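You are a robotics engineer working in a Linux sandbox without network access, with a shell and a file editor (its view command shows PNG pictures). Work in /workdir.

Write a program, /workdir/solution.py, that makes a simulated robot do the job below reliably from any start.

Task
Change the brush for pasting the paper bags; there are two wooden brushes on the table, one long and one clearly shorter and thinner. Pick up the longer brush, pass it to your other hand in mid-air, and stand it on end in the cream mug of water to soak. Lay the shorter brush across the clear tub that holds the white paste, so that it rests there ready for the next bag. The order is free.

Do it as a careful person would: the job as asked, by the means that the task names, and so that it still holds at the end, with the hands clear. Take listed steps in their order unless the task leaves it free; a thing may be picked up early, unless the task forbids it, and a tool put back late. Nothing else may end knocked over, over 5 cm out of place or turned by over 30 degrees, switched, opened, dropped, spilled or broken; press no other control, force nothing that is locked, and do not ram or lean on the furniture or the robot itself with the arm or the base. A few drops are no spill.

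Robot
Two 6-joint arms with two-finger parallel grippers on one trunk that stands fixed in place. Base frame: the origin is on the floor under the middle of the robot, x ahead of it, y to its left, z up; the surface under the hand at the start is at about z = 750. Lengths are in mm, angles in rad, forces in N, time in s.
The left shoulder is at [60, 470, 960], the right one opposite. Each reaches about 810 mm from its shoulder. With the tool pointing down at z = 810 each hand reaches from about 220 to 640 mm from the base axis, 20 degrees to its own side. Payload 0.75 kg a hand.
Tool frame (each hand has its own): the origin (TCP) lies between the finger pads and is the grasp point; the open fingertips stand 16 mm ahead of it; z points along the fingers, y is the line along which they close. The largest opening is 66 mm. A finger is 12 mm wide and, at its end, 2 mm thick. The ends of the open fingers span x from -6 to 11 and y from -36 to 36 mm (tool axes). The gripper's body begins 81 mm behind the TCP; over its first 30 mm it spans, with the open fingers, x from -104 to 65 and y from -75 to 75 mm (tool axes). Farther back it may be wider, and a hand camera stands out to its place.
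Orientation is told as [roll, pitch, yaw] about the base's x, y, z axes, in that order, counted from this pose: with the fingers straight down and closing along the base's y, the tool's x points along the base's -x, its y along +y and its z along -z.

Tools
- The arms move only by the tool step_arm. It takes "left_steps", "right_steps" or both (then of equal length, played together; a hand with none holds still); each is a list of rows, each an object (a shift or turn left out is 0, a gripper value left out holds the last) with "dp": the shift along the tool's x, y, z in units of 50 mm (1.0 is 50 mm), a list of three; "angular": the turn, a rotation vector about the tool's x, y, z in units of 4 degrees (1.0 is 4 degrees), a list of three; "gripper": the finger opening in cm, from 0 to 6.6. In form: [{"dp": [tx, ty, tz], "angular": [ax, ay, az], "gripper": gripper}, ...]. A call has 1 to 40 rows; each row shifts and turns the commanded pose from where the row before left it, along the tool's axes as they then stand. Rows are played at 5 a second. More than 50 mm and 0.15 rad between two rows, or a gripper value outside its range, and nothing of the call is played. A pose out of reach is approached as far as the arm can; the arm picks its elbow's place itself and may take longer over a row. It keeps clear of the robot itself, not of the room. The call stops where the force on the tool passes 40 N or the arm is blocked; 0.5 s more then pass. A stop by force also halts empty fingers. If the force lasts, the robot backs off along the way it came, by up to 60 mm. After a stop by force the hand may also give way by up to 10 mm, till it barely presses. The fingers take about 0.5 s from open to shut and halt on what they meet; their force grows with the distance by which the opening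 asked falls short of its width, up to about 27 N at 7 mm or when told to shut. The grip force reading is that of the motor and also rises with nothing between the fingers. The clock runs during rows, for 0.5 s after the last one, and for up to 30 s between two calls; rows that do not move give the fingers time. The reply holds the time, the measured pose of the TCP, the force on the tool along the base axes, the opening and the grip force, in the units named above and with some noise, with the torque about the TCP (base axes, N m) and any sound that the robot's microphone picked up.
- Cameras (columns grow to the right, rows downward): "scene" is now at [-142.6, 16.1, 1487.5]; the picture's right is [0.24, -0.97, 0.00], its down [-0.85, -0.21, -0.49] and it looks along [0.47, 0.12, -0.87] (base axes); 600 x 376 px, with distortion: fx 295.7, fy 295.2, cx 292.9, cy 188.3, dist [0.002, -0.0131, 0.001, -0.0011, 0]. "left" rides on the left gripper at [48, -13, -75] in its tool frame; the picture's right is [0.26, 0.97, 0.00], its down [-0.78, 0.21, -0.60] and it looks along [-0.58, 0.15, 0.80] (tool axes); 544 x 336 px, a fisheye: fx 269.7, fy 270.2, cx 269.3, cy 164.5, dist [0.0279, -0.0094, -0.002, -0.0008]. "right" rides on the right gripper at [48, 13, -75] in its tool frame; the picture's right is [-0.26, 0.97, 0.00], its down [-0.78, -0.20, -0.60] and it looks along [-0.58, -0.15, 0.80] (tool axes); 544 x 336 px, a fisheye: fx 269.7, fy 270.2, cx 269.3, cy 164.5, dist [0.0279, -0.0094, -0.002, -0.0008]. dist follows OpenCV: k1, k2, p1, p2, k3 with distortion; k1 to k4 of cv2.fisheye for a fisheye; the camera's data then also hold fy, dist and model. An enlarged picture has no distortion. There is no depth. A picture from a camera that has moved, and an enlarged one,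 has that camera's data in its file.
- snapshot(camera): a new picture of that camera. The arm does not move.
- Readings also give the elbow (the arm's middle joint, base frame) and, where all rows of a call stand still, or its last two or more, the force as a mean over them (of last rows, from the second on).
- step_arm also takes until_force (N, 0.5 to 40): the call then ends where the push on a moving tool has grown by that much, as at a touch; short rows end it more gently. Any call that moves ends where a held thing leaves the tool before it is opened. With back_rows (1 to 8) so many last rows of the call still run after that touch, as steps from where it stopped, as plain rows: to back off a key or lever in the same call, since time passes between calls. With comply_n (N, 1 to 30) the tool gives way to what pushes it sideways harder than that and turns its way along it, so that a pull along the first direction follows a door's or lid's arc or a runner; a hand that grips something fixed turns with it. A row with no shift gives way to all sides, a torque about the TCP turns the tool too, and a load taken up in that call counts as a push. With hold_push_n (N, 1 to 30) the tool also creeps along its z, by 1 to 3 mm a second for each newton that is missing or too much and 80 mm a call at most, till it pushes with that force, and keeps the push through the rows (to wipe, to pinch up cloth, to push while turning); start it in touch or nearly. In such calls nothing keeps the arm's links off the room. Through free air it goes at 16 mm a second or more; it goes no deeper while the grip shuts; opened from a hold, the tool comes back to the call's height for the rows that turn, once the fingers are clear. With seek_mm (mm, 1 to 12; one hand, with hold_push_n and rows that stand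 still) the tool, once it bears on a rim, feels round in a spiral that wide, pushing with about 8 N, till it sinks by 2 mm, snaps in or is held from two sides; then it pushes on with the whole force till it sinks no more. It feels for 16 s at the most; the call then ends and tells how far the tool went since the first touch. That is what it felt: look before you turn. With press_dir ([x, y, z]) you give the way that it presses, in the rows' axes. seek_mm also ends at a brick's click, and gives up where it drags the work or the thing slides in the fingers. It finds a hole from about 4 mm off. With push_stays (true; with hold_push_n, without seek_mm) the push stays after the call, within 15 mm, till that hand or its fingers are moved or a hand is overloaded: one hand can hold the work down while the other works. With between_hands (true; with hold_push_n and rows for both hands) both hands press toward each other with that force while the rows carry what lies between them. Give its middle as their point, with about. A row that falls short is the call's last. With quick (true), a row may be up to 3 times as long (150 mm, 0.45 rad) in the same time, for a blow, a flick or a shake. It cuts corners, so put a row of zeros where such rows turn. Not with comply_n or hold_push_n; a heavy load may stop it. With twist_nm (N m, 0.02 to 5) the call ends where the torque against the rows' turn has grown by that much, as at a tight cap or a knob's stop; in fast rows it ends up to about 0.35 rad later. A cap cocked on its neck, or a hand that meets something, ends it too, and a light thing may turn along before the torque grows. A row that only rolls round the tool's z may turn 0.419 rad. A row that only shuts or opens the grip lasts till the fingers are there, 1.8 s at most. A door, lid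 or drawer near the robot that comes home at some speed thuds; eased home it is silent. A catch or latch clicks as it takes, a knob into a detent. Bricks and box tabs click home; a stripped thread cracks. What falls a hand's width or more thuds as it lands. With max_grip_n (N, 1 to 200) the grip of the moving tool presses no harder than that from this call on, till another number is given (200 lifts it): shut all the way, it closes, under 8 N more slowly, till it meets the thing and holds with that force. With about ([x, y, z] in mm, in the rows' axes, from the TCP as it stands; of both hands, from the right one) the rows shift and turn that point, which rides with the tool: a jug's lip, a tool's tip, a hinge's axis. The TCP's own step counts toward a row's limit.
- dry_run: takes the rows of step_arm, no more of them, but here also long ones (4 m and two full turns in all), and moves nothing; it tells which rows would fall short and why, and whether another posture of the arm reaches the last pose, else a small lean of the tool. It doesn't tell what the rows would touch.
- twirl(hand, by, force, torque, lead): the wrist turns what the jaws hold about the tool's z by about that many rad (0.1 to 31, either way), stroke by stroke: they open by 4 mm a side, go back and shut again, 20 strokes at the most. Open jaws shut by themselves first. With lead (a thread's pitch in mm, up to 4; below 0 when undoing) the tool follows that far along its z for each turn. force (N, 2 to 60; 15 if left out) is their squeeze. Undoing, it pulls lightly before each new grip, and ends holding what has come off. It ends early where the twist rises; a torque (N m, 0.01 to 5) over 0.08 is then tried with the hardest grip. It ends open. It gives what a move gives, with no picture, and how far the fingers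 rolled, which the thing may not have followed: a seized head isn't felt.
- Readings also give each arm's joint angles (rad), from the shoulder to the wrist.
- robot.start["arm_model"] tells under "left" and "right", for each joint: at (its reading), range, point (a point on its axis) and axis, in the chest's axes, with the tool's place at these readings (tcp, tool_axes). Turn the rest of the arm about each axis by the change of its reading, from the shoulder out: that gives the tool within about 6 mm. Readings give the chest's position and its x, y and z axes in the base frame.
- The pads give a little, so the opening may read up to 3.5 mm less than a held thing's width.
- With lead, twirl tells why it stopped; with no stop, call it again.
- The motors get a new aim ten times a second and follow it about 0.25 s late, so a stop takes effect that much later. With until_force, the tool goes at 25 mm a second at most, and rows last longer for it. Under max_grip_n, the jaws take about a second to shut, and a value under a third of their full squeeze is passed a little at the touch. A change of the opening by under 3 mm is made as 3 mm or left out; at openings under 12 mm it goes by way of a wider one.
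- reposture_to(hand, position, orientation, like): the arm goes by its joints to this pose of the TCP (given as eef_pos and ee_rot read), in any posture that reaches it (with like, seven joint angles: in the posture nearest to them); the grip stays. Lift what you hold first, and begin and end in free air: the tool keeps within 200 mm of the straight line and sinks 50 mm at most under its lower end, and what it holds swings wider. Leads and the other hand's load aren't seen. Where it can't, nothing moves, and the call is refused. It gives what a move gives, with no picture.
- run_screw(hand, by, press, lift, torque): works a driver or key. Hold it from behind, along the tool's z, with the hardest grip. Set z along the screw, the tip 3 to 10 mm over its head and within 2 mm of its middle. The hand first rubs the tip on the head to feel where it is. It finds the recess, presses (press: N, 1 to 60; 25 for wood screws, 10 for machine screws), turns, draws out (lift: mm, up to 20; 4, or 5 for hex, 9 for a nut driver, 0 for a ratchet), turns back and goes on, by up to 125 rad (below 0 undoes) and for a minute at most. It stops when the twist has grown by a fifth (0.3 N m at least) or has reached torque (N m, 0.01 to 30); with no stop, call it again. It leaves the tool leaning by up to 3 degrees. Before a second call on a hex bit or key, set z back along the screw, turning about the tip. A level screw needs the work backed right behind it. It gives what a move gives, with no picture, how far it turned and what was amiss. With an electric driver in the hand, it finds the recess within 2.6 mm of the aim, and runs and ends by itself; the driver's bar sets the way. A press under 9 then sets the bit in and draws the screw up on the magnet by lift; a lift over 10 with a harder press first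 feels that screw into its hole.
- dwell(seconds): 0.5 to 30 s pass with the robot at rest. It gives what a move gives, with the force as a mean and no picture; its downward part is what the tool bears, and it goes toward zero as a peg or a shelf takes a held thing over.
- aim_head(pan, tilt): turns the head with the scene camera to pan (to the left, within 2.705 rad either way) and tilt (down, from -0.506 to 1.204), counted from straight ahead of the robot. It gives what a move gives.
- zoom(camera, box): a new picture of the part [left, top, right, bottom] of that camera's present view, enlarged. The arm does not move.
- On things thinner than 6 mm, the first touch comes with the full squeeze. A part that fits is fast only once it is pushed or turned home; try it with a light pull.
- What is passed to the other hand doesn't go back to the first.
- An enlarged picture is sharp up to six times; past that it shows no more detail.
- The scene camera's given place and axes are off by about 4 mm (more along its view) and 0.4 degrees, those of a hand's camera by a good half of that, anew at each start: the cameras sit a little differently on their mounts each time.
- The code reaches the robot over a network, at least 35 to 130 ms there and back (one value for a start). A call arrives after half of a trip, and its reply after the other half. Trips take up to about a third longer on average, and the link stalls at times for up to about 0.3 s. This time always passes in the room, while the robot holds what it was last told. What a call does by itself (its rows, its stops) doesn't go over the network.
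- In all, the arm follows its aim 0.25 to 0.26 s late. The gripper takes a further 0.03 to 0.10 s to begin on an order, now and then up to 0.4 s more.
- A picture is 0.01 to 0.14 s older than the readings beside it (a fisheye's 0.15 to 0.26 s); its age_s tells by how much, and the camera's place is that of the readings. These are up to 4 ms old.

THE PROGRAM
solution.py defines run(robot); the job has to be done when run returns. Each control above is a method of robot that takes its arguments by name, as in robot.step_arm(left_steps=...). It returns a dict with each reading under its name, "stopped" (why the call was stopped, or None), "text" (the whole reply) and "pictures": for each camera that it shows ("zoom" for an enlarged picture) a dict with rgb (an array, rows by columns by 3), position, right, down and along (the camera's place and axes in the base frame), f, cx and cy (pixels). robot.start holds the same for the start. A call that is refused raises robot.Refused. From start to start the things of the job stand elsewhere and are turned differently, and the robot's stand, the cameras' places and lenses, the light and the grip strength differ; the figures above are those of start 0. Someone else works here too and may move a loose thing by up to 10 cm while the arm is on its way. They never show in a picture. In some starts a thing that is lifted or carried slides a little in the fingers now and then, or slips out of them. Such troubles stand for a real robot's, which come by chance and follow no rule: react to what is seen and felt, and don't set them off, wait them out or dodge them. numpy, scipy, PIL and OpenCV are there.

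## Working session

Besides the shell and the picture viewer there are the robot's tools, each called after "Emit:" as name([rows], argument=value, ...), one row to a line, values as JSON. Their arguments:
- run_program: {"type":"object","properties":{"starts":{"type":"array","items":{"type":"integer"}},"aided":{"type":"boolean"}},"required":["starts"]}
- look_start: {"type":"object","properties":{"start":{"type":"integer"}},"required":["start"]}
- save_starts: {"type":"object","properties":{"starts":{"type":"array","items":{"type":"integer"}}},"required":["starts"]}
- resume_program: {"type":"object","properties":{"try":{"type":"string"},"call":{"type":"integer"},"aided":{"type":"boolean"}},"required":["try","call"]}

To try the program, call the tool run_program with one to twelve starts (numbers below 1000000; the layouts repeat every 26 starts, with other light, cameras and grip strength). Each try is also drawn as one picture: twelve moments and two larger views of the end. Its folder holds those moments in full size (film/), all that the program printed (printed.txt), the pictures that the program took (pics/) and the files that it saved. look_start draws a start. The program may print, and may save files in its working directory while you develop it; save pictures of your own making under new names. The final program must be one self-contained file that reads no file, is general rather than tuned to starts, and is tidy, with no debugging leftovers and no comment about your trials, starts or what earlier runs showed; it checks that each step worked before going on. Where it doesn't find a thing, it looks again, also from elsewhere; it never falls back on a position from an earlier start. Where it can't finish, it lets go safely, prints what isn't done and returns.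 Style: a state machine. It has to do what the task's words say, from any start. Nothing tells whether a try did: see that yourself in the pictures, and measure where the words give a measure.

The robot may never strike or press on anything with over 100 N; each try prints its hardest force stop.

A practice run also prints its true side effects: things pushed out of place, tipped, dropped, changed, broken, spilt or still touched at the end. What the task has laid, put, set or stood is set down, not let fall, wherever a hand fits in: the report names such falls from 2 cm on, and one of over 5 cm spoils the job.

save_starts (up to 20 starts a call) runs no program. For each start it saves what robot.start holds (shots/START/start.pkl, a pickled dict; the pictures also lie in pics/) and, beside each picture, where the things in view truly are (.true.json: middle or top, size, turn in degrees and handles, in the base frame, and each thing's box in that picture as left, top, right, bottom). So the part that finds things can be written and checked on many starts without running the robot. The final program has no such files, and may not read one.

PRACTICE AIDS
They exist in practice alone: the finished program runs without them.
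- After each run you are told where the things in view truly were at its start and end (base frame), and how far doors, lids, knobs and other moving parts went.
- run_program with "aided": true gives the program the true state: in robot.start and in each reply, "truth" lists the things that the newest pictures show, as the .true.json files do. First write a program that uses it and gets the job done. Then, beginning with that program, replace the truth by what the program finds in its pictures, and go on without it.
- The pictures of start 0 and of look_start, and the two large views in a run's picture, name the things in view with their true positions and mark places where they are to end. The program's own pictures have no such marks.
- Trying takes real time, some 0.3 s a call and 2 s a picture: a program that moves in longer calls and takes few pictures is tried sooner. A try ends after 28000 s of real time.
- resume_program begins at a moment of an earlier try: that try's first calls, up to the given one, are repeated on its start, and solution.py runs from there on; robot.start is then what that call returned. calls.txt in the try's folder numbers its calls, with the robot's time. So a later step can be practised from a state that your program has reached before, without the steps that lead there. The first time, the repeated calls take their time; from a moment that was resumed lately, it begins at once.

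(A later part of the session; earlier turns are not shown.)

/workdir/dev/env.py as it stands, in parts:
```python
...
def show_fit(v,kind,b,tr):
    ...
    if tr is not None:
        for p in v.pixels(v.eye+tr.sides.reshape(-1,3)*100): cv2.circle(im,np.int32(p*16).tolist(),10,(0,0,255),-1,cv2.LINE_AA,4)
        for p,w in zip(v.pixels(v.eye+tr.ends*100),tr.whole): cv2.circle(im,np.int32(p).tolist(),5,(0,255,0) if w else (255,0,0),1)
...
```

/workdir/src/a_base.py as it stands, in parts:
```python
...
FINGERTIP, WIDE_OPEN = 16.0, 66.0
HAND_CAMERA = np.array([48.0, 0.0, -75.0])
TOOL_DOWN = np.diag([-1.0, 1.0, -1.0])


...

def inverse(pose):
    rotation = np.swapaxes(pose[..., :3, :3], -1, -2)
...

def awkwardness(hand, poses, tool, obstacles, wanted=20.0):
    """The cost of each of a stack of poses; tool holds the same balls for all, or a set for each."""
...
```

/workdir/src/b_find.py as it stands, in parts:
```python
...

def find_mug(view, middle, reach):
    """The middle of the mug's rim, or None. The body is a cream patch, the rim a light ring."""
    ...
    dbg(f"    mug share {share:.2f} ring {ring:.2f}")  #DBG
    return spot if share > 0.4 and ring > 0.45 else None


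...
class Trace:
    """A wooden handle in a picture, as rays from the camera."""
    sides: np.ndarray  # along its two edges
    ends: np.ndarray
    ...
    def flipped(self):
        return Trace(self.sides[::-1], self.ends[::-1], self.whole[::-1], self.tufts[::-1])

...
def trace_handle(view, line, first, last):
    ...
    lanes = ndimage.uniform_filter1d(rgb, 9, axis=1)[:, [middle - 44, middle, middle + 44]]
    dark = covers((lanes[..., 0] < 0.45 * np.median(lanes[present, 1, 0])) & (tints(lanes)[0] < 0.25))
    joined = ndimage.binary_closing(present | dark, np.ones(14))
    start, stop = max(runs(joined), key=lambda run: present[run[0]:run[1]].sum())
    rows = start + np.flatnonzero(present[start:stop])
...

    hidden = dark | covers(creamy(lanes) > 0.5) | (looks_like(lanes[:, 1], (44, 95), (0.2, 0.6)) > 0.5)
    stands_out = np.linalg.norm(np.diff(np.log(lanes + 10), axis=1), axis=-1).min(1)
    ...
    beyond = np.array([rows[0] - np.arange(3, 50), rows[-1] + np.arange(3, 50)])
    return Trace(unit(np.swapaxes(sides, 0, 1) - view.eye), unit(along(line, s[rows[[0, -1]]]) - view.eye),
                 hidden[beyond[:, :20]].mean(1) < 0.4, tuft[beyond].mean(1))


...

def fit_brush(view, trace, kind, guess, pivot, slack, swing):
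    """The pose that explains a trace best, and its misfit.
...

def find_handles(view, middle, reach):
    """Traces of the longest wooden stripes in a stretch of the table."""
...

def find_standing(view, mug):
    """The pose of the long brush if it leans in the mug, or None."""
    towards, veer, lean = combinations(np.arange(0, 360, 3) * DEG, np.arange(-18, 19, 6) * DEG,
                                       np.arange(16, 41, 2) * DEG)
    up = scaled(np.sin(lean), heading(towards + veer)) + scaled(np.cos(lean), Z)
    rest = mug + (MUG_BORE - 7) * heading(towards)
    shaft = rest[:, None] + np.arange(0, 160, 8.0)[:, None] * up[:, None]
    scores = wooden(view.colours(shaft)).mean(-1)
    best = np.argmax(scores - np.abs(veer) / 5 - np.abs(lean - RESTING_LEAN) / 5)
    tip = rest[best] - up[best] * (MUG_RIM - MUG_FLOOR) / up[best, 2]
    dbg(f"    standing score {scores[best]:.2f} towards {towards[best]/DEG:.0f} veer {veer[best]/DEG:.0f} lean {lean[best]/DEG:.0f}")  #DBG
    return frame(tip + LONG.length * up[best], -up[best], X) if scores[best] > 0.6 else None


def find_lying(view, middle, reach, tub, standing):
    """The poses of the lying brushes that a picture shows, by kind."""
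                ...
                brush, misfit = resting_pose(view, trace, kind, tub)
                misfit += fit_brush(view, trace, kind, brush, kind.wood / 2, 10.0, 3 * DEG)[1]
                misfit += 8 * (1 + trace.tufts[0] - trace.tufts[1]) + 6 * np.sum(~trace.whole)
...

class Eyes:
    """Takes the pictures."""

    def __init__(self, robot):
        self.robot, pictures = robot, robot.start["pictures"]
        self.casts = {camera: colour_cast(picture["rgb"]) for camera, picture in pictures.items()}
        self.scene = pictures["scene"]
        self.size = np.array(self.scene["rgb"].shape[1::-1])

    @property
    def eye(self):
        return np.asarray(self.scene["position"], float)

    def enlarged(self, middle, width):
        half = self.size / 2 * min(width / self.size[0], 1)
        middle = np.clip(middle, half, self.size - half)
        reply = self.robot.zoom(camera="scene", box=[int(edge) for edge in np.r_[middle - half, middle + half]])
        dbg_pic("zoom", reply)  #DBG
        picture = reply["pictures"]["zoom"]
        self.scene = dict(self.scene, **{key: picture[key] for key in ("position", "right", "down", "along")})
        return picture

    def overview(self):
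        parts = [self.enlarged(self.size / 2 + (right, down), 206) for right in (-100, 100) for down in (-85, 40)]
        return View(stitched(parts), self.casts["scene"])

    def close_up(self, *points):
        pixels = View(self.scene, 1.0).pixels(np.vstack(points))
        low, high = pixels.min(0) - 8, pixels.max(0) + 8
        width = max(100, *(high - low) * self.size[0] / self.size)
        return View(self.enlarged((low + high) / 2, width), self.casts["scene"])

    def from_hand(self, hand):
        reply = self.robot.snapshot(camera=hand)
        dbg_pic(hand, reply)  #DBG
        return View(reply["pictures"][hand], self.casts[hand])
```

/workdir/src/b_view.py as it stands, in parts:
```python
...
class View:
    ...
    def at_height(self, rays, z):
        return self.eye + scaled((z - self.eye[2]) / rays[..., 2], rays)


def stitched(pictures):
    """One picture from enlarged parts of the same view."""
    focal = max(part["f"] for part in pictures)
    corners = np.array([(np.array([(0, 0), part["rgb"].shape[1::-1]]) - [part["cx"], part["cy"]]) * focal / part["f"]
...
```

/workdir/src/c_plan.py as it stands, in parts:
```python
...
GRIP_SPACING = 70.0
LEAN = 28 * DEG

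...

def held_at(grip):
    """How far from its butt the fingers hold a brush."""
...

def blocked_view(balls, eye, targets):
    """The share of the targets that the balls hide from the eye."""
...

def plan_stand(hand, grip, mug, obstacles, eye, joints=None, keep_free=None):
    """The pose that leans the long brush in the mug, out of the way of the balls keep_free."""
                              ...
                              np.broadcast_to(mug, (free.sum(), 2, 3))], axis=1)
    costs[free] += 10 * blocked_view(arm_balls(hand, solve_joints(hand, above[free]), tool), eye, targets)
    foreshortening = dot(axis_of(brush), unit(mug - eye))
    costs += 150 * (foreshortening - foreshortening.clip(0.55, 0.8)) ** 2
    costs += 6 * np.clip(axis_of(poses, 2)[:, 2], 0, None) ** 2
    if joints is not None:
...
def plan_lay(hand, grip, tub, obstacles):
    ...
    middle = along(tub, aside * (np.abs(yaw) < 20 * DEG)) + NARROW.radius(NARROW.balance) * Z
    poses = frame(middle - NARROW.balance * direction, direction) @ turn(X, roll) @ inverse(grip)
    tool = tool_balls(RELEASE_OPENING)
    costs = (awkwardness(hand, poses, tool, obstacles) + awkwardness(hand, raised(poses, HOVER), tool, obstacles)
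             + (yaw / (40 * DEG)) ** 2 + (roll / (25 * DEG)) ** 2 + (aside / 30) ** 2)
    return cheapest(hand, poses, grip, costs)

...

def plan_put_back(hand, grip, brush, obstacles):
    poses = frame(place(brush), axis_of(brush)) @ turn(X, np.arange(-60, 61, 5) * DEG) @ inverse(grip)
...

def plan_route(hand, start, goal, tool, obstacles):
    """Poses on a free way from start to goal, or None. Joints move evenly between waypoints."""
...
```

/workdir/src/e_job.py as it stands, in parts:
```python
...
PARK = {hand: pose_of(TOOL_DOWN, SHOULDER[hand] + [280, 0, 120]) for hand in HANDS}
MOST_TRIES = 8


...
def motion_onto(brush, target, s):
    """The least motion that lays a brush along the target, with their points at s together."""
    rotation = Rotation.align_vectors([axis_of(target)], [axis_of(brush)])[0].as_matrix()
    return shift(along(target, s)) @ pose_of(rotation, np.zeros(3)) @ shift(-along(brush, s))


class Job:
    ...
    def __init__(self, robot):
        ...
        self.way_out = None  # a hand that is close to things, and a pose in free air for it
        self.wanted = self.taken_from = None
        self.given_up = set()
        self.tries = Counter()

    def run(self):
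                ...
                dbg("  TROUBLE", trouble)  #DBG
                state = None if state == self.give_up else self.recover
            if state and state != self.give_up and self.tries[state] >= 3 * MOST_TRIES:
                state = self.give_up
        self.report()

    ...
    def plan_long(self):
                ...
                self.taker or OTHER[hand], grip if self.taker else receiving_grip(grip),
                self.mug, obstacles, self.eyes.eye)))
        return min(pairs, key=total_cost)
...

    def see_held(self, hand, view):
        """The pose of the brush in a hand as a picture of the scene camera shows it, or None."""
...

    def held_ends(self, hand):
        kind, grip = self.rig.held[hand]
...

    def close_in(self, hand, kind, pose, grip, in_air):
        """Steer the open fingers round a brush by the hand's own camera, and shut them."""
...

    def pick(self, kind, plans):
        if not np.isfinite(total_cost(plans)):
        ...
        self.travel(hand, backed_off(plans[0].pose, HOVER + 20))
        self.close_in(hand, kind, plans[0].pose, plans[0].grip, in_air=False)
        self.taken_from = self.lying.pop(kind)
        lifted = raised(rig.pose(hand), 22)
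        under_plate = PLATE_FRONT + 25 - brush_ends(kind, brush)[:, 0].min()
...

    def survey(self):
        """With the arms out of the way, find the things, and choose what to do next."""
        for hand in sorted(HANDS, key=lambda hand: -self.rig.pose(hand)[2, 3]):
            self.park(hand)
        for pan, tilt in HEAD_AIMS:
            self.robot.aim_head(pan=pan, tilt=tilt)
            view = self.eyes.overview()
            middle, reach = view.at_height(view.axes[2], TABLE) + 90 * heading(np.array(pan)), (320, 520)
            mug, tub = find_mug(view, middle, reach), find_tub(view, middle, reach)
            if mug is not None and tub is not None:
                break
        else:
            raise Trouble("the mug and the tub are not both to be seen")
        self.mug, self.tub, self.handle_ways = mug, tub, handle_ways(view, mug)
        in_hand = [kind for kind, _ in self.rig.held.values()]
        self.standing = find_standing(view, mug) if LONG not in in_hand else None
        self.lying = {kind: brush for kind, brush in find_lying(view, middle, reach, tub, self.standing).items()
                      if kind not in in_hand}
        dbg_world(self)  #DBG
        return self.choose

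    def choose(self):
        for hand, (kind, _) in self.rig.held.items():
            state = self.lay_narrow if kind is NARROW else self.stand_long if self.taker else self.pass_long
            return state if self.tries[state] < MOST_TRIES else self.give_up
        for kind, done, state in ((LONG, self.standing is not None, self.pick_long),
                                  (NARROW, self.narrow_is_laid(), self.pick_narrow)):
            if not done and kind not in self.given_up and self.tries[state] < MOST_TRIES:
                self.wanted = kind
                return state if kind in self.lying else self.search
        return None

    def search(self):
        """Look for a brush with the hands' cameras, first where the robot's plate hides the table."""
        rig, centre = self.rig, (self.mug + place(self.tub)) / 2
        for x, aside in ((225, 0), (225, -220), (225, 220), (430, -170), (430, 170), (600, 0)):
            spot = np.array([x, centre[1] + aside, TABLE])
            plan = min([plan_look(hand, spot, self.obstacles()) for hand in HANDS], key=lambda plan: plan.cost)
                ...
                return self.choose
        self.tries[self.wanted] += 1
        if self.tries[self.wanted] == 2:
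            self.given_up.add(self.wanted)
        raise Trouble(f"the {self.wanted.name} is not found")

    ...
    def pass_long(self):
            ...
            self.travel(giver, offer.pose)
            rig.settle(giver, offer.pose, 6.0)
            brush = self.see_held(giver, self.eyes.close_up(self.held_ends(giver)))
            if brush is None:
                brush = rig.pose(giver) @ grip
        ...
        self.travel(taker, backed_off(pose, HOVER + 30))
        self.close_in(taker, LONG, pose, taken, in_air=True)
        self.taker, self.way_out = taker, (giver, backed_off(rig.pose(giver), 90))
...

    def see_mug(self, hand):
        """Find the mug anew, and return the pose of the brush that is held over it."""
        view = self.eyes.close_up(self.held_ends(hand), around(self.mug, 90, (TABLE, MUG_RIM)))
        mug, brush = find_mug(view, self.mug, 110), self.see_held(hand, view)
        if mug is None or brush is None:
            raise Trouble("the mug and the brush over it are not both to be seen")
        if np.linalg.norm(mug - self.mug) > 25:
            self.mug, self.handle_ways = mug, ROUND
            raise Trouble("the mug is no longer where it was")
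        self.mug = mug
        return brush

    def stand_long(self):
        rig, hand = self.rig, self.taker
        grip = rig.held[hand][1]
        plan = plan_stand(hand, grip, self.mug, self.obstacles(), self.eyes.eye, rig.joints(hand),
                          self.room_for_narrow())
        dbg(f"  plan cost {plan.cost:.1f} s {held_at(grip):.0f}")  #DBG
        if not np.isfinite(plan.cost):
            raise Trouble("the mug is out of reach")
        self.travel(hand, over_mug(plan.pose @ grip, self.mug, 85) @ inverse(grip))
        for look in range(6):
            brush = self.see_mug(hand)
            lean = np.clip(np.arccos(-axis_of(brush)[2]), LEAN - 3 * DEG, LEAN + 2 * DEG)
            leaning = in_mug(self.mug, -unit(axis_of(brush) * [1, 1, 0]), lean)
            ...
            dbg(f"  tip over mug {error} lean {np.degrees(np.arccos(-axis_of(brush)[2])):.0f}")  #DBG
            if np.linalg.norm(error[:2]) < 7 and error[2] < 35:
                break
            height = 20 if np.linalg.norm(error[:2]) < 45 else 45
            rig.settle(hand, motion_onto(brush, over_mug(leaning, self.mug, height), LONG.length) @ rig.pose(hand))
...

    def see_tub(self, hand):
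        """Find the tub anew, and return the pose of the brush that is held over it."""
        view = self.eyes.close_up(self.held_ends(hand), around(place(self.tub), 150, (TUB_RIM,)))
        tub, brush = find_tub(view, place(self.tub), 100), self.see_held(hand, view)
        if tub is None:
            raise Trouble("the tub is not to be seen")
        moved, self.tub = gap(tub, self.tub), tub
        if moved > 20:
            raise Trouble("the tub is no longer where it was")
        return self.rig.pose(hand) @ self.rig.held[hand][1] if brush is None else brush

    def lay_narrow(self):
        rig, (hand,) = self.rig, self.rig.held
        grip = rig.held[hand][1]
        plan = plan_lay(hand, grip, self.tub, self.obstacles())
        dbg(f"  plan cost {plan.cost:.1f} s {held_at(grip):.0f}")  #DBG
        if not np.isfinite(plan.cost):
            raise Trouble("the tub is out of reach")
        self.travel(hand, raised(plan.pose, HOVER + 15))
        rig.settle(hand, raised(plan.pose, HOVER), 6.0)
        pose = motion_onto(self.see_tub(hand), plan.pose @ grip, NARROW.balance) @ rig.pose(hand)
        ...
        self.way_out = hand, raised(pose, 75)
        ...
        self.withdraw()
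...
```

View /tmp/m.png

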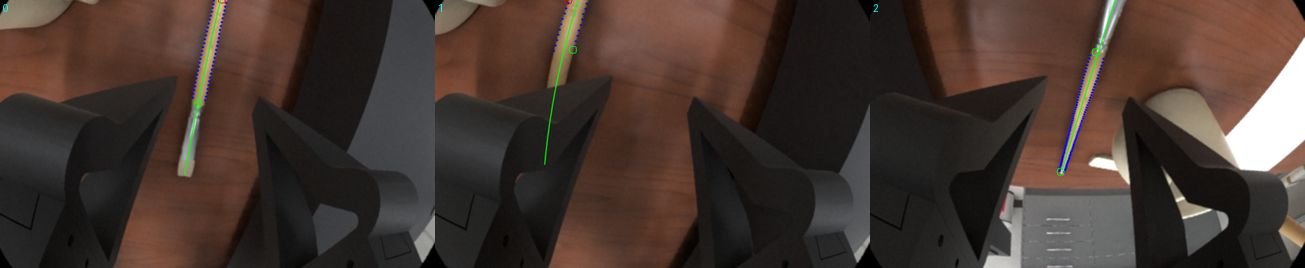

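```bash
cd /workdir && cp -r src src_v1 && python3 - <<'EOF'
def sub(p, *pairs):
    s=open(p).read()
    for a,b in pairs:
        assert s.count(a)==1, (p, s.count(a), a)
        s=s.replace(a,b)
    open(p,'w').write(s)

sub('src/a_base.py',
('''HAND_CAMERA = np.array([48.0, 0.0, -75.0])
''','''HAND_CAMERA = np.array([48.0, 0.0, -75.0])
NECK, NECK_TO_EYE = np.array([-207.0, 0.0, 1505.0]), 80.0
'''),
('''def inverse(pose):''','''def swivel(a, b):
    """The least turn from direction a to direction b."""
    return pose_of(Rotation.align_vectors([b], [a])[0].as_matrix(), np.zeros(3))


def inverse(pose):'''),
('''def awkwardness(''','''def screened(balls, eye, rays, distances, margin):
    """For each ray from the eye, whether one of the balls is in its way within the distance."""
    offsets = balls[..., None, :3] - eye
    miss = np.linalg.norm(np.cross(offsets, rays[..., None, :, :]), axis=-1)
    nearer = np.linalg.norm(offsets, axis=-1) < distances[..., None, :]
    return np.any((miss < balls[..., None, 3] + margin) & nearer, axis=-2)


def awkwardness('''))

sub('src/b_view.py',
('''        return self.eye + scaled((z - self.eye[2]) / rays[..., 2], rays)
''','''        return self.eye + scaled((z - self.eye[2]) / rays[..., 2], rays)

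    def align(self, seen, known):
        """Correct the camera's axes so that what it shows at one point is seen at the other."""
        self.axes = carry(swivel(seen - self.eye, known - self.eye), self.axes)
'''))

s=open('src/b_find.py').read()
a=s.index('def fit_brush('); b=s.index('def find_handles(')
s=s[:a]+'''def trace_errors(trace, kind, brush, blur):
    """How far a trace is from the outline of a brush, whose edges the picture shows blur pixels too far out."""
    s, aside, distance, _ = passing(trace.eye, trace.sides, brush)
    sides = ([[-1], [1]] * aside - kind.radius(s)) / distance * trace.focal - blur
    sides = sides / (1 + (sides / 2) ** 2) ** 0.25 * 6 / np.sqrt(sides.size)
    s, _, distance, angle = passing(trace.eye, trace.ends, brush)
    ends = np.array([0, kind.wood])
    bulge = kind.radius(ends) / np.tan(angle)
    overshoot = s - ends - [-abs(bulge[0]), bulge[1]]
    overshoot = np.where(trace.whole, overshoot, [min(overshoot[0], 0), max(overshoot[1], 0)])
    ends = overshoot / (1.5 + 1.5 * distance / trace.focal / np.sin(angle))
    return np.r_[sides.ravel(), ends / (1 + (ends / 3) ** 2) ** 0.25]


def fit_brush(traces, kind, guess, pivot, slack, swing):
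    """The pose that explains the traces best, and its misfit.

    The guess is trusted within slack (mm along the guess's axes) at the pivot and within swing in direction.
    """
    def posed(change):
        return guess @ shift(pivot * X + change[:3]) @ turn(Z, change[3]) @ turn(Y, change[4]) @ shift(-pivot * X)

    def errors(change):
        return np.concatenate([trace_errors(trace, kind, posed(change), change[5]) for trace in traces]
                              + [change[:3] / slack, change[3:5] / swing, change[5:] / 0.5])

    result = least_squares(errors, np.zeros(6), x_scale=[5, 5, 5, 0.03, 0.03, 0.5], max_nfev=30)
    DBG['bias'] = result.x[5]  #DBG
    return posed(result.x), 2 * result.cost / len(traces)


def measure_brush(views, kind, guess, pivot, slack, swing, screen=None):
    """The pose of a brush that is expected near the guess, or None. The balls of screen may hide its ends."""
    dbg_guess(kind.name, guess, pivot, slack, swing, screen)  #DBG
    traces = []
    for view in views:
        line = seek_handle(view, guess, np.arange(0, kind.wood, 3.0), pivot, 45, 0.5)
        trace = trace_handle(view, line, -70, kind.wood + 150)
        if trace is None:
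            return None
        if screen is not None:
            trace.whole &= ~screened(screen, view.eye, trace.ends, passing(view.eye, trace.ends, guess)[2] + 30, 18)
        traces.append(trace)
    brush, misfit = fit_brush(traces, kind, guess, pivot, slack, swing)
    dbg("    measure", *[f"n{t.sides.shape[1]} whole{t.whole.astype(int)}" for t in traces], f"misfit {misfit:.1f} bias {DBG['bias']:.2f}", 'd', (along(brush, pivot) - along(guess, pivot)) @ guess[:3, :3], 'a', np.degrees(axis_of(brush) @ guess[:3, 1:3]))  #DBG
    DBG['traces'] = traces  #DBG
    return brush if misfit < 70 else None


'''+s[b:]
a=s.index('def find_standing('); b=s.index('def find_lying(')
s=s[:a]+'''def find_standing(view, mug):
    """The pose of the long brush if it leans in the mug, or None."""
    towards, veer, lean = combinations(np.arange(0, 360, 3) * DEG, np.arange(-18, 19, 6) * DEG,
                                       np.arange(16, 41, 2) * DEG)
    up = scaled(np.sin(lean), heading(towards + veer)) + scaled(np.cos(lean), Z)
    rest = mug + (MUG_BORE - 7) * heading(towards)
    butt = rest + scaled(LONG.length - (MUG_RIM - MUG_FLOOR) / up[:, 2], up)
    shaft, beyond = [wooden(view.colours(butt[:, None] + s[:, None] * up[:, None])).mean(-1)
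                     for s in (np.arange(-230, 0, 8.0), np.arange(8, 60, 8.0))]
    best = np.argmax(shaft - beyond / 3 - np.abs(veer) / 5 - np.abs(lean - RESTING_LEAN) / 5)
    dbg(f"    standing score {shaft[best]:.2f} {beyond[best]:.2f} towards {towards[best]/DEG:.0f} veer {veer[best]/DEG:.0f} lean {lean[best]/DEG:.0f}")  #DBG
    return frame(butt[best], -up[best], X) if shaft[best] > 0.65 else None


'''+s[b:]
a=s.index('class Eyes:')
s=s[:a]+'''class Eyes:
    """Takes the pictures."""

    def __init__(self, robot):
        self.robot, pictures = robot, robot.start["pictures"]
        self.casts = {camera: colour_cast(picture["rgb"]) for camera, picture in pictures.items()}
        self.size = np.array(pictures["scene"]["rgb"].shape[1::-1])
        self.scene = View(pictures["scene"], 1.0)

    def aim(self, pan, tilt):
        self.robot.aim_head(pan=float(pan), tilt=float(tilt))
        ahead, left, up = (turn(Z, pan) @ turn(Y, tilt))[:3, :3].T
        self.scene.eye, self.scene.axes = NECK + NECK_TO_EYE * heading(pan), np.array([-left, -up, ahead])

    def enlarged(self, middle, width):
        half = self.size / 2 * min(width / self.size[0], 1)
        middle = np.clip(middle, half, self.size - half)
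        reply = self.robot.zoom(camera="scene", box=[int(edge) for edge in np.r_[middle - half, middle + half]])
        dbg_pic("zoom", reply)  #DBG
        return reply["pictures"]["zoom"]

    def overview(self, pan, tilt):
        self.aim(pan, tilt)
        parts = [self.enlarged(self.size / 2 + (right, down), 206) for right in (-100, 100) for down in (-85, 40)]
        return View(stitched(parts), self.casts["scene"])

    def close_up(self, points, aside=0.0):
        """A picture that holds the points. Turning the head aside from them shifts the camera, as for stereo."""
        x, y, z = (points.min(0) + points.max(0)) / 2 - NECK
        self.aim(np.arctan2(y, x) + aside, min(np.arctan2(-z, np.hypot(x, y) - NECK_TO_EYE), 0.95))
        pixels = self.scene.pixels(points)
        low, high = pixels.min(0) - 10, pixels.max(0) + 10
        width = max(100, *(high - low) * self.size[0] / self.size)
        return View(self.enlarged((low + high) / 2, width), self.casts["scene"])

    def from_hand(self, hand):
        reply = self.robot.snapshot(camera=hand)
        dbg_pic(hand, reply)  #DBG
        return View(reply["pictures"][hand], self.casts[hand])
'''
open('src/b_find.py','w').write(s)
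sub('src/b_find.py',
('''    return spot if share > 0.4 and ring > 0.45 else None
''','''    return rim_centre(view, spot) if share > 0.4 and ring > 0.55 else None
'''),
('''def find_mug(''','''def rim_centre(view, spot):
    """The exact middle of the rim's inner edge, from a spot near it."""
    ways, radii = heading(np.arange(0, 360, 3) * DEG), MUG_BORE + np.arange(-4, 3.1, 0.1)
    for _ in range(2):
        rise = ndimage.gaussian_filter1d(lightness(view, spot + ways[:, None] * radii[:, None]), 5, axis=1, order=1)
        edge = radii[np.argmax(rise, axis=1)]
        circle = least_squares(lambda c: ways[:, :2] @ c[:2] + c[2] - edge, [0, 0, MUG_BORE], loss="cauchy", f_scale=0.4)
        spot = spot + [*circle.x[:2], 0]
    return spot


def find_mug('''),
('''    sides: np.ndarray  # along''','''    eye: np.ndarray
    focal: float
    sides: np.ndarray  # along'''),
('''Trace(self.sides[::-1], self.ends''','''Trace(self.eye, self.focal, self.sides[::-1], self.ends'''),
('''    dark = covers((lanes[..., 0] < 0.45 * np.median(lanes[present, 1, 0])) & (tints(lanes)[0] < 0.25))
    joined = ndimage.binary_closing(present | dark, np.ones(14))
''','''    dark = (lanes[..., 0] < 0.5 * np.median(lanes[present, 1, 0])) & (tints(lanes)[0] < 0.25)
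    joined = ndimage.binary_closing(present | dark[:, 1], np.ones(14))
'''),
('''hidden = dark | covers(creamy''','''hidden = covers(dark) | covers(creamy'''),
('''    return Trace(unit(np.swapaxes(sides, 0, 1) - view.eye), unit(along(line, s[rows[[0, -1]]]) - view.eye),
                 hidden[beyond[:, :20]].mean(1) < 0.4, tuft[beyond].mean(1))
''','''    return Trace(view.eye, view.focal[0], unit(np.swapaxes(sides, 0, 1) - view.eye),
                 unit(along(line, s[rows[[0, -1]]]) - view.eye),
                 hidden[beyond[:, :20]].mean(1) < 0.4, tuft[beyond].mean(1))
'''),
('''fit_brush(view, trace, kind, brush, kind.wood''','''fit_brush([trace], kind, brush, kind.wood'''))

s=open('src/c_plan.py').read()
a=s.index('def blocked_view('); b=s.index('def plan_stand(')
s=s[:a]+'''def hidden_share(hand, poses, tool, targets):
    """The share of the targets that an arm hides from the head."""
    balls = arm_balls(hand, solve_joints(hand, poses), tool)
    offsets = targets - NECK - NECK_TO_EYE * X
    return screened(balls, NECK + NECK_TO_EYE * X, unit(offsets), np.linalg.norm(offsets, axis=-1), 15).mean(-1)


'''+s[b:]
a=s.index('def plan_put_back('); b=s.index('def plan_route(')
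s=s[:a]+'''def plan_put_down(hand, kind, grip, spot, obstacles):
    """A pose that lays a held brush on a free part of the table near a spot."""
    x, y, yaw, roll = combinations(*[np.arange(-160, 161, 40)] * 2, np.arange(0, 360, 15) * DEG,
                                   np.arange(-20, 21, 20) * DEG)
    middle = np.stack([spot[0] + x, spot[1] + y, np.full(x.shape, TABLE + 14)], axis=-1)
    brush = frame(middle - kind.length / 2 * heading(yaw), heading(yaw))
    poses = brush @ turn(X, roll) @ inverse(grip)
    costs = (fingers_cost(hand, poses, obstacles) + crowding(brush_balls(kind, brush), obstacles)
             + strain(solve_joints(hand, raised(poses, HOVER))) + np.hypot(x, y) / 100 + np.abs(roll))
    return cheapest(hand, poses, grip, costs)


'''+s[b:]
open('src/c_plan.py','w').write(s)
sub('src/c_plan.py',
('LEAN = 28 * DEG','LEAN = 24 * DEG'),
('def plan_stand(hand, grip, mug, obstacles, eye, joints=None','def plan_stand(hand, grip, mug, obstacles, joints=None'),
('''    costs[free] += 10 * blocked_view(arm_balls(hand, solve_joints(hand, above[free]), tool), eye, targets)
    foreshortening = dot(axis_of(brush), unit(mug - eye))
    costs += 150 * (foreshortening - foreshortening.clip(0.55, 0.8)) ** 2
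''','''    costs[free] += 10 * hidden_share(hand, above[free], tool, targets)
    costs += 150 * np.clip(dot(axis_of(brush), unit(mug - NECK)) - 0.75, 0, None) ** 2
'''),
('''    poses = frame(middle - NARROW.balance * direction, direction) @ turn(X, roll) @ inverse(grip)
    tool = tool_balls(RELEASE_OPENING)
''','''    brush = frame(middle - NARROW.balance * direction, direction)
    poses = brush @ turn(X, roll) @ inverse(grip)
    tool = tool_balls(RELEASE_OPENING)
'''),
('''             + (yaw / (40 * DEG)) ** 2 + (roll / (25 * DEG)) ** 2 + (aside / 30) ** 2)
''','''             + 2 * hidden_share(hand, poses, tool, carry(brush, scaled(np.linspace(0, NARROW.wood, 8), X)))
             + (yaw / (40 * DEG)) ** 2 + (roll / (25 * DEG)) ** 2 + (aside / 30) ** 2)
'''),
('''def held_at(grip):''','''def centred(grip):
    """The grip once the closing fingers have brought the brush into their middle."""
    return frame(place(grip) * [1, 0, 1], axis_of(grip) * [1, 0, 1], Z)


def held_at(grip):'''))
EOF
python3 - <<'EOF'
s=open('/workdir/src/e_job.py').read()
def sub(*pairs):
    global s
    for a,b in pairs:
        assert s.count(a)==1, (s.count(a), a)
        s=s.replace(a,b)
def block(start,end,new):
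    global s
    a=s.index(start); b=s.index(end); s=s[:a]+new+s[b:]
sub(('MOST_TRIES = 8\n','STEREO_PAN = 0.7\nMOST_TRIES, MOST_SEARCHES, MOST_FAILURES = 8, 4, 6\n'),
('''    rotation = Rotation.align_vectors([axis_of(target)], [axis_of(brush)])[0].as_matrix()
    return shift(along(target, s)) @ pose_of(rotation, np.zeros(3)) @ shift(-along(brush, s))
''','''    return shift(along(target, s)) @ swivel(axis_of(brush), axis_of(target)) @ shift(-along(brush, s))


def levelled(brush, s):
    """The brush turned level about its point at s."""
    return frame(along(brush, s), axis_of(brush) * [1, 1, 0]) @ shift(-s * X)
'''),
('''        self.wanted = self.taken_from = None
        self.given_up = set()
        self.tries = Counter()
''','''        self.wanted = None  # the kind of brush to search for
        self.tries, self.failures, self.searches = Counter(), Counter(), Counter()
'''),
('''                state = None if state == self.give_up else self.recover
            if state and state != self.give_up and self.tries[state] >= 3 * MOST_TRIES:
                state = self.give_up
''','''                self.failures[state] += 1
                if state == self.give_up:
                    break
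                state = self.recover if self.failures[state] < MOST_FAILURES else self.give_up
'''),
('''                self.mug, obstacles, self.eyes.eye)))''','''                self.mug, obstacles)))'''),
('''        self.taken_from = self.lying.pop(kind)
''','''        del self.lying[kind]
'''))
block('    def see_held(','    def held_ends(','''    def see_held(self, hand, views, slack):
        """The pose of the brush in a hand as pictures from the head show it, or None."""
        rig, (kind, grip) = self.rig, self.rig.held[hand]
        arm = arm_balls(hand, rig.joints(hand), tool_balls(rig.opening(hand)))
        brush = measure_brush(views, kind, rig.pose(hand) @ grip, held_at(grip), np.array([25, slack, slack]),
                              slack * DEG, arm)
        dbg_true(kind, brush)  #DBG
        return brush

''')
block('    def close_in(','    def pick(self','''    def close_in(self, hand, kind, pose, grip):
        """Steer the open fingers round a brush by the hand's own camera, and shut them."""
        rig, s, brush, first = self.rig, held_at(grip), pose @ grip, pose
        on_table = along(brush, s)[2] < TABLE + 15
        for standoff, tolerance in ((HOVER, (15, 8, 15)), (28, (10, 4, 10)), (0, (14, 7, 4 if on_table else 10))):
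            for _ in range(3 if standoff else 2):
                if standoff == 0 and on_table:
                    rig.move(hand, raised(pose, -6), 10.0)
                else:
                    rig.settle(hand, backed_off(pose, standoff), min(tolerance) * 0.7)
                self.way_out = hand, backed_off(pose, HOVER + 15)
                brush = measure_brush([self.eyes.from_hand(hand)], kind, brush, s, 15.0, 6 * DEG)
                if brush is None:
                    raise Trouble(f"the {hand} hand's camera does not find the {kind.name}")
                seen = inverse(pose) @ brush
                offset = along(seen, s) - along(grip, s)
                if standoff < HOVER and abs(offset[0]) < 20:
                    offset -= dot(offset, axis_of(seen)) * axis_of(seen)
                pose = pose @ shift(offset) @ turn(Z, np.arctan(axis_of(seen)[1] / axis_of(seen)[0]))
                if gap(pose, first) > 60:
                    raise Trouble(f"the {kind.name} is no longer where it was")
                error = place(inverse(rig.pose(hand)) @ backed_off(pose, standoff))
                dbg(f"  standoff {standoff} error {error} moved {place(pose) - place(first)}")  #DBG
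                if np.all(np.abs(error) < tolerance):
                    break
            if abs(error[1]) > 11:
                raise Trouble(f"the {hand} hand cannot be lined up with the {kind.name}")
        rig.grasp(hand, kind, centred(inverse(rig.pose(hand)) @ brush))

''')
sub((", plans[0].grip, in_air=False)",", plans[0].grip)"),(", taken, in_air=True)",", taken)"))
block('    def survey(','    def search(','''    def survey(self):
        """With the empty hands out of the way, find the things."""
        rig = self.rig
        for hand in sorted(set(HANDS) - set(rig.held), key=lambda hand: -rig.pose(hand)[2, 3]):
            self.park(hand)
        for pan, tilt in HEAD_AIMS:
            view = self.eyes.overview(pan, tilt)
            middle, reach = view.at_height(view.axes[2], TABLE) + 90 * heading(pan), (320, 520)
            mug, tub = find_mug(view, middle, reach), find_tub(view, middle, reach)
            if mug is not None and tub is not None:
                break
            for hand in list(rig.held):
                self.park(hand)
        else:
            raise Trouble("the mug and the tub are not both to be seen")
        self.mug, self.tub, self.handle_ways = mug, tub, handle_ways(view, mug)
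        if not rig.held:
            self.standing = find_standing(view, mug)
            self.lying = find_lying(view, middle, reach, tub, self.standing)
        dbg_world(self)  #DBG
        return self.choose

    def choose(self):
        for kind, _ in self.rig.held.values():
            return self.lay_narrow if kind is NARROW else self.stand_long if self.taker else self.pass_long
        for kind, done, state in ((LONG, self.standing is not None, self.pick_long),
                                  (NARROW, self.narrow_is_laid(), self.pick_narrow)):
            if done or self.tries[state] >= MOST_TRIES:
                continue
            if kind in self.lying:
                return state
            if self.searches[kind] < MOST_SEARCHES:
                self.wanted = kind
                return self.search
        return None

''')
sub(('''        self.tries[self.wanted] += 1
        if self.tries[self.wanted] == 2:
            self.given_up.add(self.wanted)
        raise''','''        self.searches[self.wanted] += 1
        raise'''),
('MOST_TRIES, MOST_SEARCHES, MOST_FAILURES = 8, 4, 6','MOST_TRIES, MOST_SEARCHES, MOST_FAILURES = 8, 2, 6'),
('''            rig.settle(giver, offer.pose, 6.0)
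            brush = self.see_held(giver, self.eyes.close_up(self.held_ends(giver)))
''','''            brush = self.see_held(giver, [self.eyes.close_up(self.held_ends(giver))], 7.0)
'''))
block('    def see_mug(','    def stand_long(','''    def see_mug(self, hand):
        """Find the mug anew, and return the pose of the brush that is held over it.

        One picture does not tell how far away the brush is, so two are taken and lined up on the mug's rim.
        """
        points = np.vstack([self.held_ends(hand), around(self.mug, 90, (TABLE, MUG_RIM))])
        views = [self.eyes.close_up(points, aside) for aside in (-STEREO_PAN, STEREO_PAN)]
        mugs = [find_mug(view, self.mug, 110) for view in views]
        if any(mug is None for mug in mugs):
            raise Trouble("the mug is not to be seen under the brush")
        dbg("    mugs", *mugs)  #DBG
        if max(np.linalg.norm(mug - self.mug) for mug in mugs) > 30 or np.linalg.norm(mugs[0] - mugs[1]) > 20:
            raise Trouble("the mug is no longer where it was")
        self.mug = np.mean(mugs, axis=0)
        for view, mug in zip(views, mugs):
            view.align(mug, self.mug)
        brush = self.see_held(hand, views, 15.0)
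        if brush is None:
            raise Trouble("the brush is not to be seen over the mug")
        self.rig.held[hand] = LONG, grip_of(self.rig.pose(hand), brush)
        dbg_tip(self, brush)  #DBG
        return brush

''')
sub(('self.obstacles(), self.eyes.eye, rig.joints(hand),\n                          self.room_for_narrow())','self.obstacles(), rig.joints(hand), self.room_for_narrow())'),
('for look in range(6):','for _ in range(6):'),
('np.linalg.norm(error[:2]) < 7 and error[2] < 35','np.linalg.norm(error[:2]) < 8 and error[2] < 40'),
('height = 20 if np.linalg.norm(error[:2]) < 45 else 45','height = 25 if np.linalg.norm(error[:2]) < 45 else 45'))
block('    def see_tub(','    def recover(','''    def see_tub(self, hand):
        """Find the tub anew, and return the pose of the brush that is held over it, taken as level."""
        view = self.eyes.close_up(np.vstack([self.held_ends(hand), around(place(self.tub), 150, (TUB_RIM,))]))
        tub, brush = find_tub(view, place(self.tub), 100), self.see_held(hand, [view], 5.0)
        if tub is None:
            raise Trouble("the tub is not to be seen")
        if gap(tub, self.tub) > 25:
            raise Trouble("the tub is no longer where it was")
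        self.tub, grip = tub, self.rig.held[hand][1]
        return levelled(self.rig.pose(hand) @ grip if brush is None else brush, held_at(grip))

    def lay_narrow(self):
        rig, (hand,) = self.rig, self.rig.held
        grip = rig.held[hand][1]
        plan = plan_lay(hand, grip, self.tub, self.obstacles())
        dbg(f"  plan cost {plan.cost:.1f} s {held_at(grip):.0f} grip {place(grip)} {axis_of(grip)}")  #DBG
        if not np.isfinite(plan.cost):
            raise Trouble("the tub is out of reach")
        self.travel(hand, raised(plan.pose, HOVER + 15))
        rig.settle(hand, raised(plan.pose, HOVER), 6.0)
        pose = motion_onto(self.see_tub(hand), plan.pose @ grip, held_at(grip)) @ rig.pose(hand)
        dbg(f"  lay change {place(pose) - place(plan.pose)} {np.degrees(twist(plan.pose, pose))}")  #DBG
        self.way_out = hand, raised(pose, 75)
        rig.settle(hand, raised(pose, 18))
        rig.move(hand, raised(pose, -6), 5.0)
        dbg(f"  lay error {place(rig.pose(hand)) - place(pose)}")  #DBG
        if not lies_across(self.tub, self.see_tub(hand)):
            raise Trouble("the narrow brush is not down across the tub")
        rig.release(hand, RELEASE_OPENING)
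        self.withdraw()
        return self.survey

''')
block('    def give_up(','def run(robot)','''    def give_up(self):
        """Lay a held brush on the table, and park the arms."""
        rig = self.rig
        self.withdraw()
        for hand, (kind, grip) in list(rig.held.items()):
            plan = plan_put_down(hand, kind, grip, (place(self.tub) + self.mug) / 2, self.obstacles())
            if not np.isfinite(plan.cost):
                raise Trouble(f"there is no free place for the {kind.name}, so it stays in the hand")
            self.travel(hand, raised(plan.pose, HOVER))
            rig.move(hand, raised(plan.pose, -10), 6.0)
            rig.release(hand, RELEASE_OPENING)
            rig.move(hand, raised(plan.pose, HOVER + 15), 12.0)
        for hand in HANDS:
            self.park(hand)
        return None


''')
open('/workdir/src/e_job.py','w').write(s)
x=open('/workdir/src/x_dbg.py').read()
x+='''
def dbg_tip(j, b):
    t, m = _T.get('paste brush'), _T.get('mug')
    if not t or not m: return
    ext = t['foot_top_z'][1] - t['foot_top_z'][0]; el = 1.0
    for _ in range(4): el = np.arcsin(np.clip((ext - 9 * np.cos(el)) / 341, 0, 1))
    tip = np.array(t['centre']) + 170.5 * (heading(t['yaw'] * DEG) * np.cos(el) - Z * np.sin(el))
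    mug = np.array(m['centre']) - 19 * heading(m['yaw'] * DEG); mug[2] = MUG_RIM
    dbg('  TIPERR', along(b, 341) - j.mug - tip + mug, 'true', tip - mug)
'''
open('/workdir/src/x_dbg.py','w').write(x)
EOF
./build.sh; cd dev; sed -i 's/self.eyes.eye//' plantest.py; grep -n "plan_stand\|eye" plantest.py; cat > t11.py <<'EOF'
from t9 import *
import env
env.dbg=print
for run,src in (('016_start1','012_start1'),('017_start6','012_start6'),('018_start24','010_start24')):
    D=pickle.load(open(f'/workdir/runs/{run}/stereo.pkl','rb'))[:2]; c=cast('/workdir/runs/'+src,'scene')
    T=true_of(D[0]['truth']); tb=true_brush(D[0]['truth'],'paste brush',LONG); M=place(T['mug'])
    grip=tagged('/workdir/runs/'+src,'stand_long')[0]['held']['right'][1]; tcp=tcp_of(D[0],'right')
    views=[View(d['pic'],c) for d in D]; mugs=[find_mug(v,M,110) for v in views]; mug=np.mean(mugs,0)
    for v,m in zip(views,mugs): v.align(m,mug)
    b=measure_brush(views,LONG,tcp@grip,held_at(grip),np.array([25,15,15]),15*DEG,arm_balls('right',solve_joints('right',tcp),tool_balls(6)))
    print(run,'err',along(b,341)-mug-along(tb,341)+M)
env.dbg=lambda *a: print(*a) if 'measure' in a[0] or 'standing' in a[0] else None
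for run in sorted(glob.glob('/workdir/runs/01[02]_start*')):
    print(run[-11:]); L=pics(run)
    for l in L:
        if l['cam']=='zoom' and 'guess' in l and l['tag']!='stand_long':
            h=list(l['held'])[0]; name,g,piv,_,_=l['guess']; sl=7. if l['tag']=='pass_long' else 5.
            print(l['tag'][:4],end=''); b=measure_brush([view_of(run,l)],LONG if 'long' in name else NARROW,g,piv,np.array([25,sl,sl]),sl*DEG,arm_balls(h,solve_joints(h,tcp_of(l,h)),tool_balls(6)))
    if 'start1' == run.split('_')[-1]: continue
    v=View(stitched([load(l['file']) for l in L[-4:]]),cast(run,'scene')); t=[t for l in L[-4:] for t in l['truth']]; T=true_of(t)
    b=find_standing(v,find_mug(v,place(T['mug']),60)); print('      ',dbg_brush(b,LONG),'TRUE',dbg_brush(T['long'],LONG))
EOF
python3 t11.py
```

```text
1499 ../solution.py
5:class E: eye=np.array([-133.5,0,1495.])
7:    j=Job(R(n)); j.eyes=E(); T=true_of(truth(n)); j.mug=place(T['mug']); j.tub=T['tub']
8:    j.handle_ways=np.array([axis_of(T['mug']),unit((j.mug-E.eye)*[1,1,0])]); j.lying={LONG:T['long'],NARROW:T['narrow']}; return j
14:    S=plan_stand(k.hand,k.grip,j.mug,j.obstacles(),E.eye,solve_joints(k.hand,k.pose),j.room_for_narrow())
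    mug share 0.88 ring 0.90
    mug share 0.85 ring 0.92
    measure n45 whole[0 1] n84 whole[1 1] misfit 5.6 bias 0.01 d [-30.7  -4.  -13.1] a [-0.1 11.1]
016_start1 err [ 7.6 -0.5 -1. ]
    mug share 0.85 ring 0.95
    mug share 0.87 ring 0.96
    measure n96 whole[0 1] n92 whole[0 1] misfit 10.5 bias 0.02 d [14.6 15.7 17.4] a [1.2 0.9]
017_start6 err [-1.4  2.1 10.9]
    mug share 0.96 ring 0.95
    mug share 0.96 ring 0.96
    measure n87 whole[1 1] n65 whole[0 1] misfit 7.1 bias 0.01 d [1.6 5.3 7.6] a [ 0.8 -0.7]
018_start24 err [7.6 1.4 4.3]
/010_start0
pass    measure n36 whole[0 1] misfit 142.0 bias -1.24 d [21.4  0.6  1.5] a [-1.3  2.4]
lay_    measure n51 whole[1 0] misfit 16.8 bias 0.39 d [14.7 -6.2 -1.3] a [-0.4  1.5]
lay_    measure n44 whole[1 0] misfit 23.5 bias 0.22 d [16.  -6.3 -1.1] a [-0.4  0.8]
    standing score 1.00 0.00 towards 33 veer 0 lean 36
       mid[ 448.1 -111.8  894.9] yaw-147.0 el-54.0 TRUE mid[ 444. -114.  900.] yaw-140.0 el0.0
010_start19
pass    measure n51 whole[0 1] misfit 98.3 bias -0.41 d [-3.2  4.4  1.9] a [-5.4 -1.1]
lay_    measure n59 whole[1 0] misfit 33.6 bias 0.07 d [6.6 3.6 0.2] a [-5.7  1.2]
lay_    measure n44 whole[1 0] misfit 34.0 bias 0.00 d [12.4  3.4  0.5] a [-5.2  1.2]
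    standing score 1.00 0.00 towards 243 veer 0 lean 34
       mid[ 375.4 -130.6  898.4] yaw63.0 el-56.0 TRUE mid[ 373. -130.  898.] yaw65.0 el0.0
010_start24
pass    measure n57 whole[0 1] misfit 55.8 bias 0.02 d [-2.8 -4.8 -4.1] a [-1.   0.7]
lay_    measure n14 whole[0 0] misfit 11.9 bias 0.11 d [11.5  8.7 -2.9] a [ 0.5 -0.3]
lay_    measure n14 whole[0 0] misfit 16.5 bias 0.06 d [10.6  8.8 -2.5] a [ 1.  -0.6]
    standing score 1.00 0.00 towards 228 veer 0 lean 34
       mid[ 604.1 -117.   898.4] yaw48.0 el-56.0 TRUE mid[ 614. -125.  898.] yaw50.0 el0.0
/012_start1
pass    measure n60 whole[0 1] misfit 24.1 bias -0.00 d [-8.5  2.8  2. ] a [-0.3  1.7]
012_start12
pass    measure n48 whole[0 1] misfit 112.6 bias -0.95 d [7.8 1.6 1.8] a [-5.3 -0.6]
lay_    measure n16 whole[0 0] misfit 6.5 bias 0.42 d [-2.1  0.3 -0.5] a [-4.3  0.1]
lay_    measure n11 whole[0 0] misfit 26.3 bias -0.05 d [23.5 -1.   0.8] a [-1.9 -0.1]
    standing score 1.00 0.00 towards 66 veer 0 lean 34
       mid[ 475.5 -145.5  898.4] yaw-114.0 el-56.0 TRUE mid[ 472. -143.  898.] yaw-112.0 el0.0
/012_start2
pass    measure n52 whole[0 1] misfit 76.6 bias -0.23 d [4.1 2.8 1.3] a [0.9 0.6]
lay_    measure n54 whole[1 0] misfit 13.2 bias 0.20 d [-0.3  0.6 -0.1] a [-0.1 -0.4]
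lay_    measure n50 whole[1 0] misfit 14.9 bias 0.19 d [ 1.8  0.2 -0.2] a [0.3 0.1]
    standing score 1.00 0.00 towards 261 veer 0 lean 34
       mid[ 404.4 -142.5  898.4] yaw81.0 el-56.0 TRUE mid[ 396. -140.  899.] yaw84.0 el0.0
/012_start3
pass    measure n83 whole[0 1] misfit 22.9 bias -0.16 d [ -0.   -3.6 -16.3] a [-4.6  1. ]
lay_    measure n20 whole[0 1] misfit 38.1 bias -0.19 d [-6.9  5.1  1.1] a [-2.  -4.8]
lay_    measure n20 whole[0 0] misfit 16.1 bias 0.24 d [5.5 7.4 1. ] a [-8.5 -1.2]
    standing score 1.00 0.00 towards 294 veer 0 lean 34
       mid[454.5 120.9 898.4] yaw114.0 el-56.0 TRUE mid[451. 114. 899.] yaw116.0 el0.0
/012_start4
pass    measure n47 whole[0 1] misfit 79.2 bias -0.43 d [0.3 0.8 1.8] a [0.6 3.9]
lay_    measure n61 whole[1 0] misfit 10.6 bias 0.17 d [-11.8   4.8   0.5] a [1.5 1. ]
lay_    measure n60 whole[1 0] misfit 16.7 bias 0.13 d [-9.5  4.4  0.3] a [1.6 0.7]
    standing score 1.00 0.00 towards 57 veer 0 lean 34
       mid[413.8 -87.  898.4] yaw-123.0 el-56.0 TRUE mid[423. -78. 898.] yaw-124.0 el0.0
/012_start5
pass    measure n36 whole[0 1] misfit 131.2 bias -1.72 d [14.4  4.   2.3] a [-0.8  1.2]
lay_    measure n53 whole[1 0] misfit 38.1 bias 0.01 d [ 3.3 -1.1  0.3] a [-0.1  5.4]
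lay_    measure n42 whole[1 0] misfit 31.9 bias 0.19 d [16.1 -1.3 -0.6] a [-0.1  0.7]
    standing score 1.00 0.00 towards 228 veer 0 lean 34
       mid[ 441.9 -155.1  898.4] yaw48.0 el-56.0 TRUE mid[ 434. -155.  899.] yaw51.0 el0.0
/012_start6
pass    measure n38 whole[0 1] misfit 109.4 bias -0.42 d [9.1 0.4 1.7] a [-3.9 -1.3]
lay_    measure n54 whole[1 0] misfit 19.9 bias 0.20 d [ 7.6  0.7 -0.3] a [-2.1  0.5]
lay_    measure n45 whole[1 0] misfit 15.1 bias 0.11 d [ 9.9  0.2 -0.3] a [-2.6  0.1]
    standing score 1.00 0.00 towards 198 veer 0 lean 34
       mid[379.3 -52.9 898.4] yaw18.0 el-56.0 TRUE mid[415. -90. 898.] yaw69.0 el0.0
/012_start9
pass    measure n67 whole[1 1] misfit 11.0 bias 0.02 d [-7.8  8.   3.5] a [3.  0.3]
lay_    measure n13 whole[0 1] misfit 27.1 bias 0.17 d [ 4.7  0.4 -0. ] a [-5.3 -0.4]
lay_lay_lay_    standing score 1.00 0.00 towards 6 veer 0 lean 34
       mid[ 335.8 -344.   898.4] yaw-174.0 el-56.0 TRUE mid[ 335. -343.  898.] yaw-173.0 el0.0
```

```bash
cd /workdir/dev && python3 - <<'EOF'
import re
s=open('env.py').read()
s=s.replace("v.pixels(v.eye+tr.sides","v.pixels(tr.eye+tr.sides")
open('env.py','w').write(s)
EOF
cat > t12.py <<'EOF'
from t9 import *
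import env
env.dbg=lambda *a:None
ims=[]
for run in ['010_start0','012_start5','012_start12']:
    run='/workdir/runs/'+run
    l=[l for l in tagged(run,'pass_long') if l['cam']=='zoom'][0]; v=view_of(run,l); name,g,piv,_,_=l['guess']
    measure_brush([v],LONG,g,piv,np.array([25,7,7]),7*DEG); ims.append(show_fit(v,LONG,None,DBG['traces'][0]))
run='/workdir/runs/012_start6'; L=pics(run); v=View(stitched([load(l['file']) for l in L[-4:]]),cast(run,'scene')); T=true_of([t for l in L[-4:] for t in l['truth']])
m=find_mug(v,place(T['mug']),60); im=show_fit(v,LONG,find_standing(v,m),None); c=v.pixels(m[None])[0].astype(int); ims.append(cv2.resize(im[max(c[1]-150,0):c[1]+100,c[0]-200:c[0]+200],None,fx=1.5,fy=1.5))
mont(ims,'/tmp/m.png',2,1.0)
EOF
python3 t12.py
```

```text
(no output)
```

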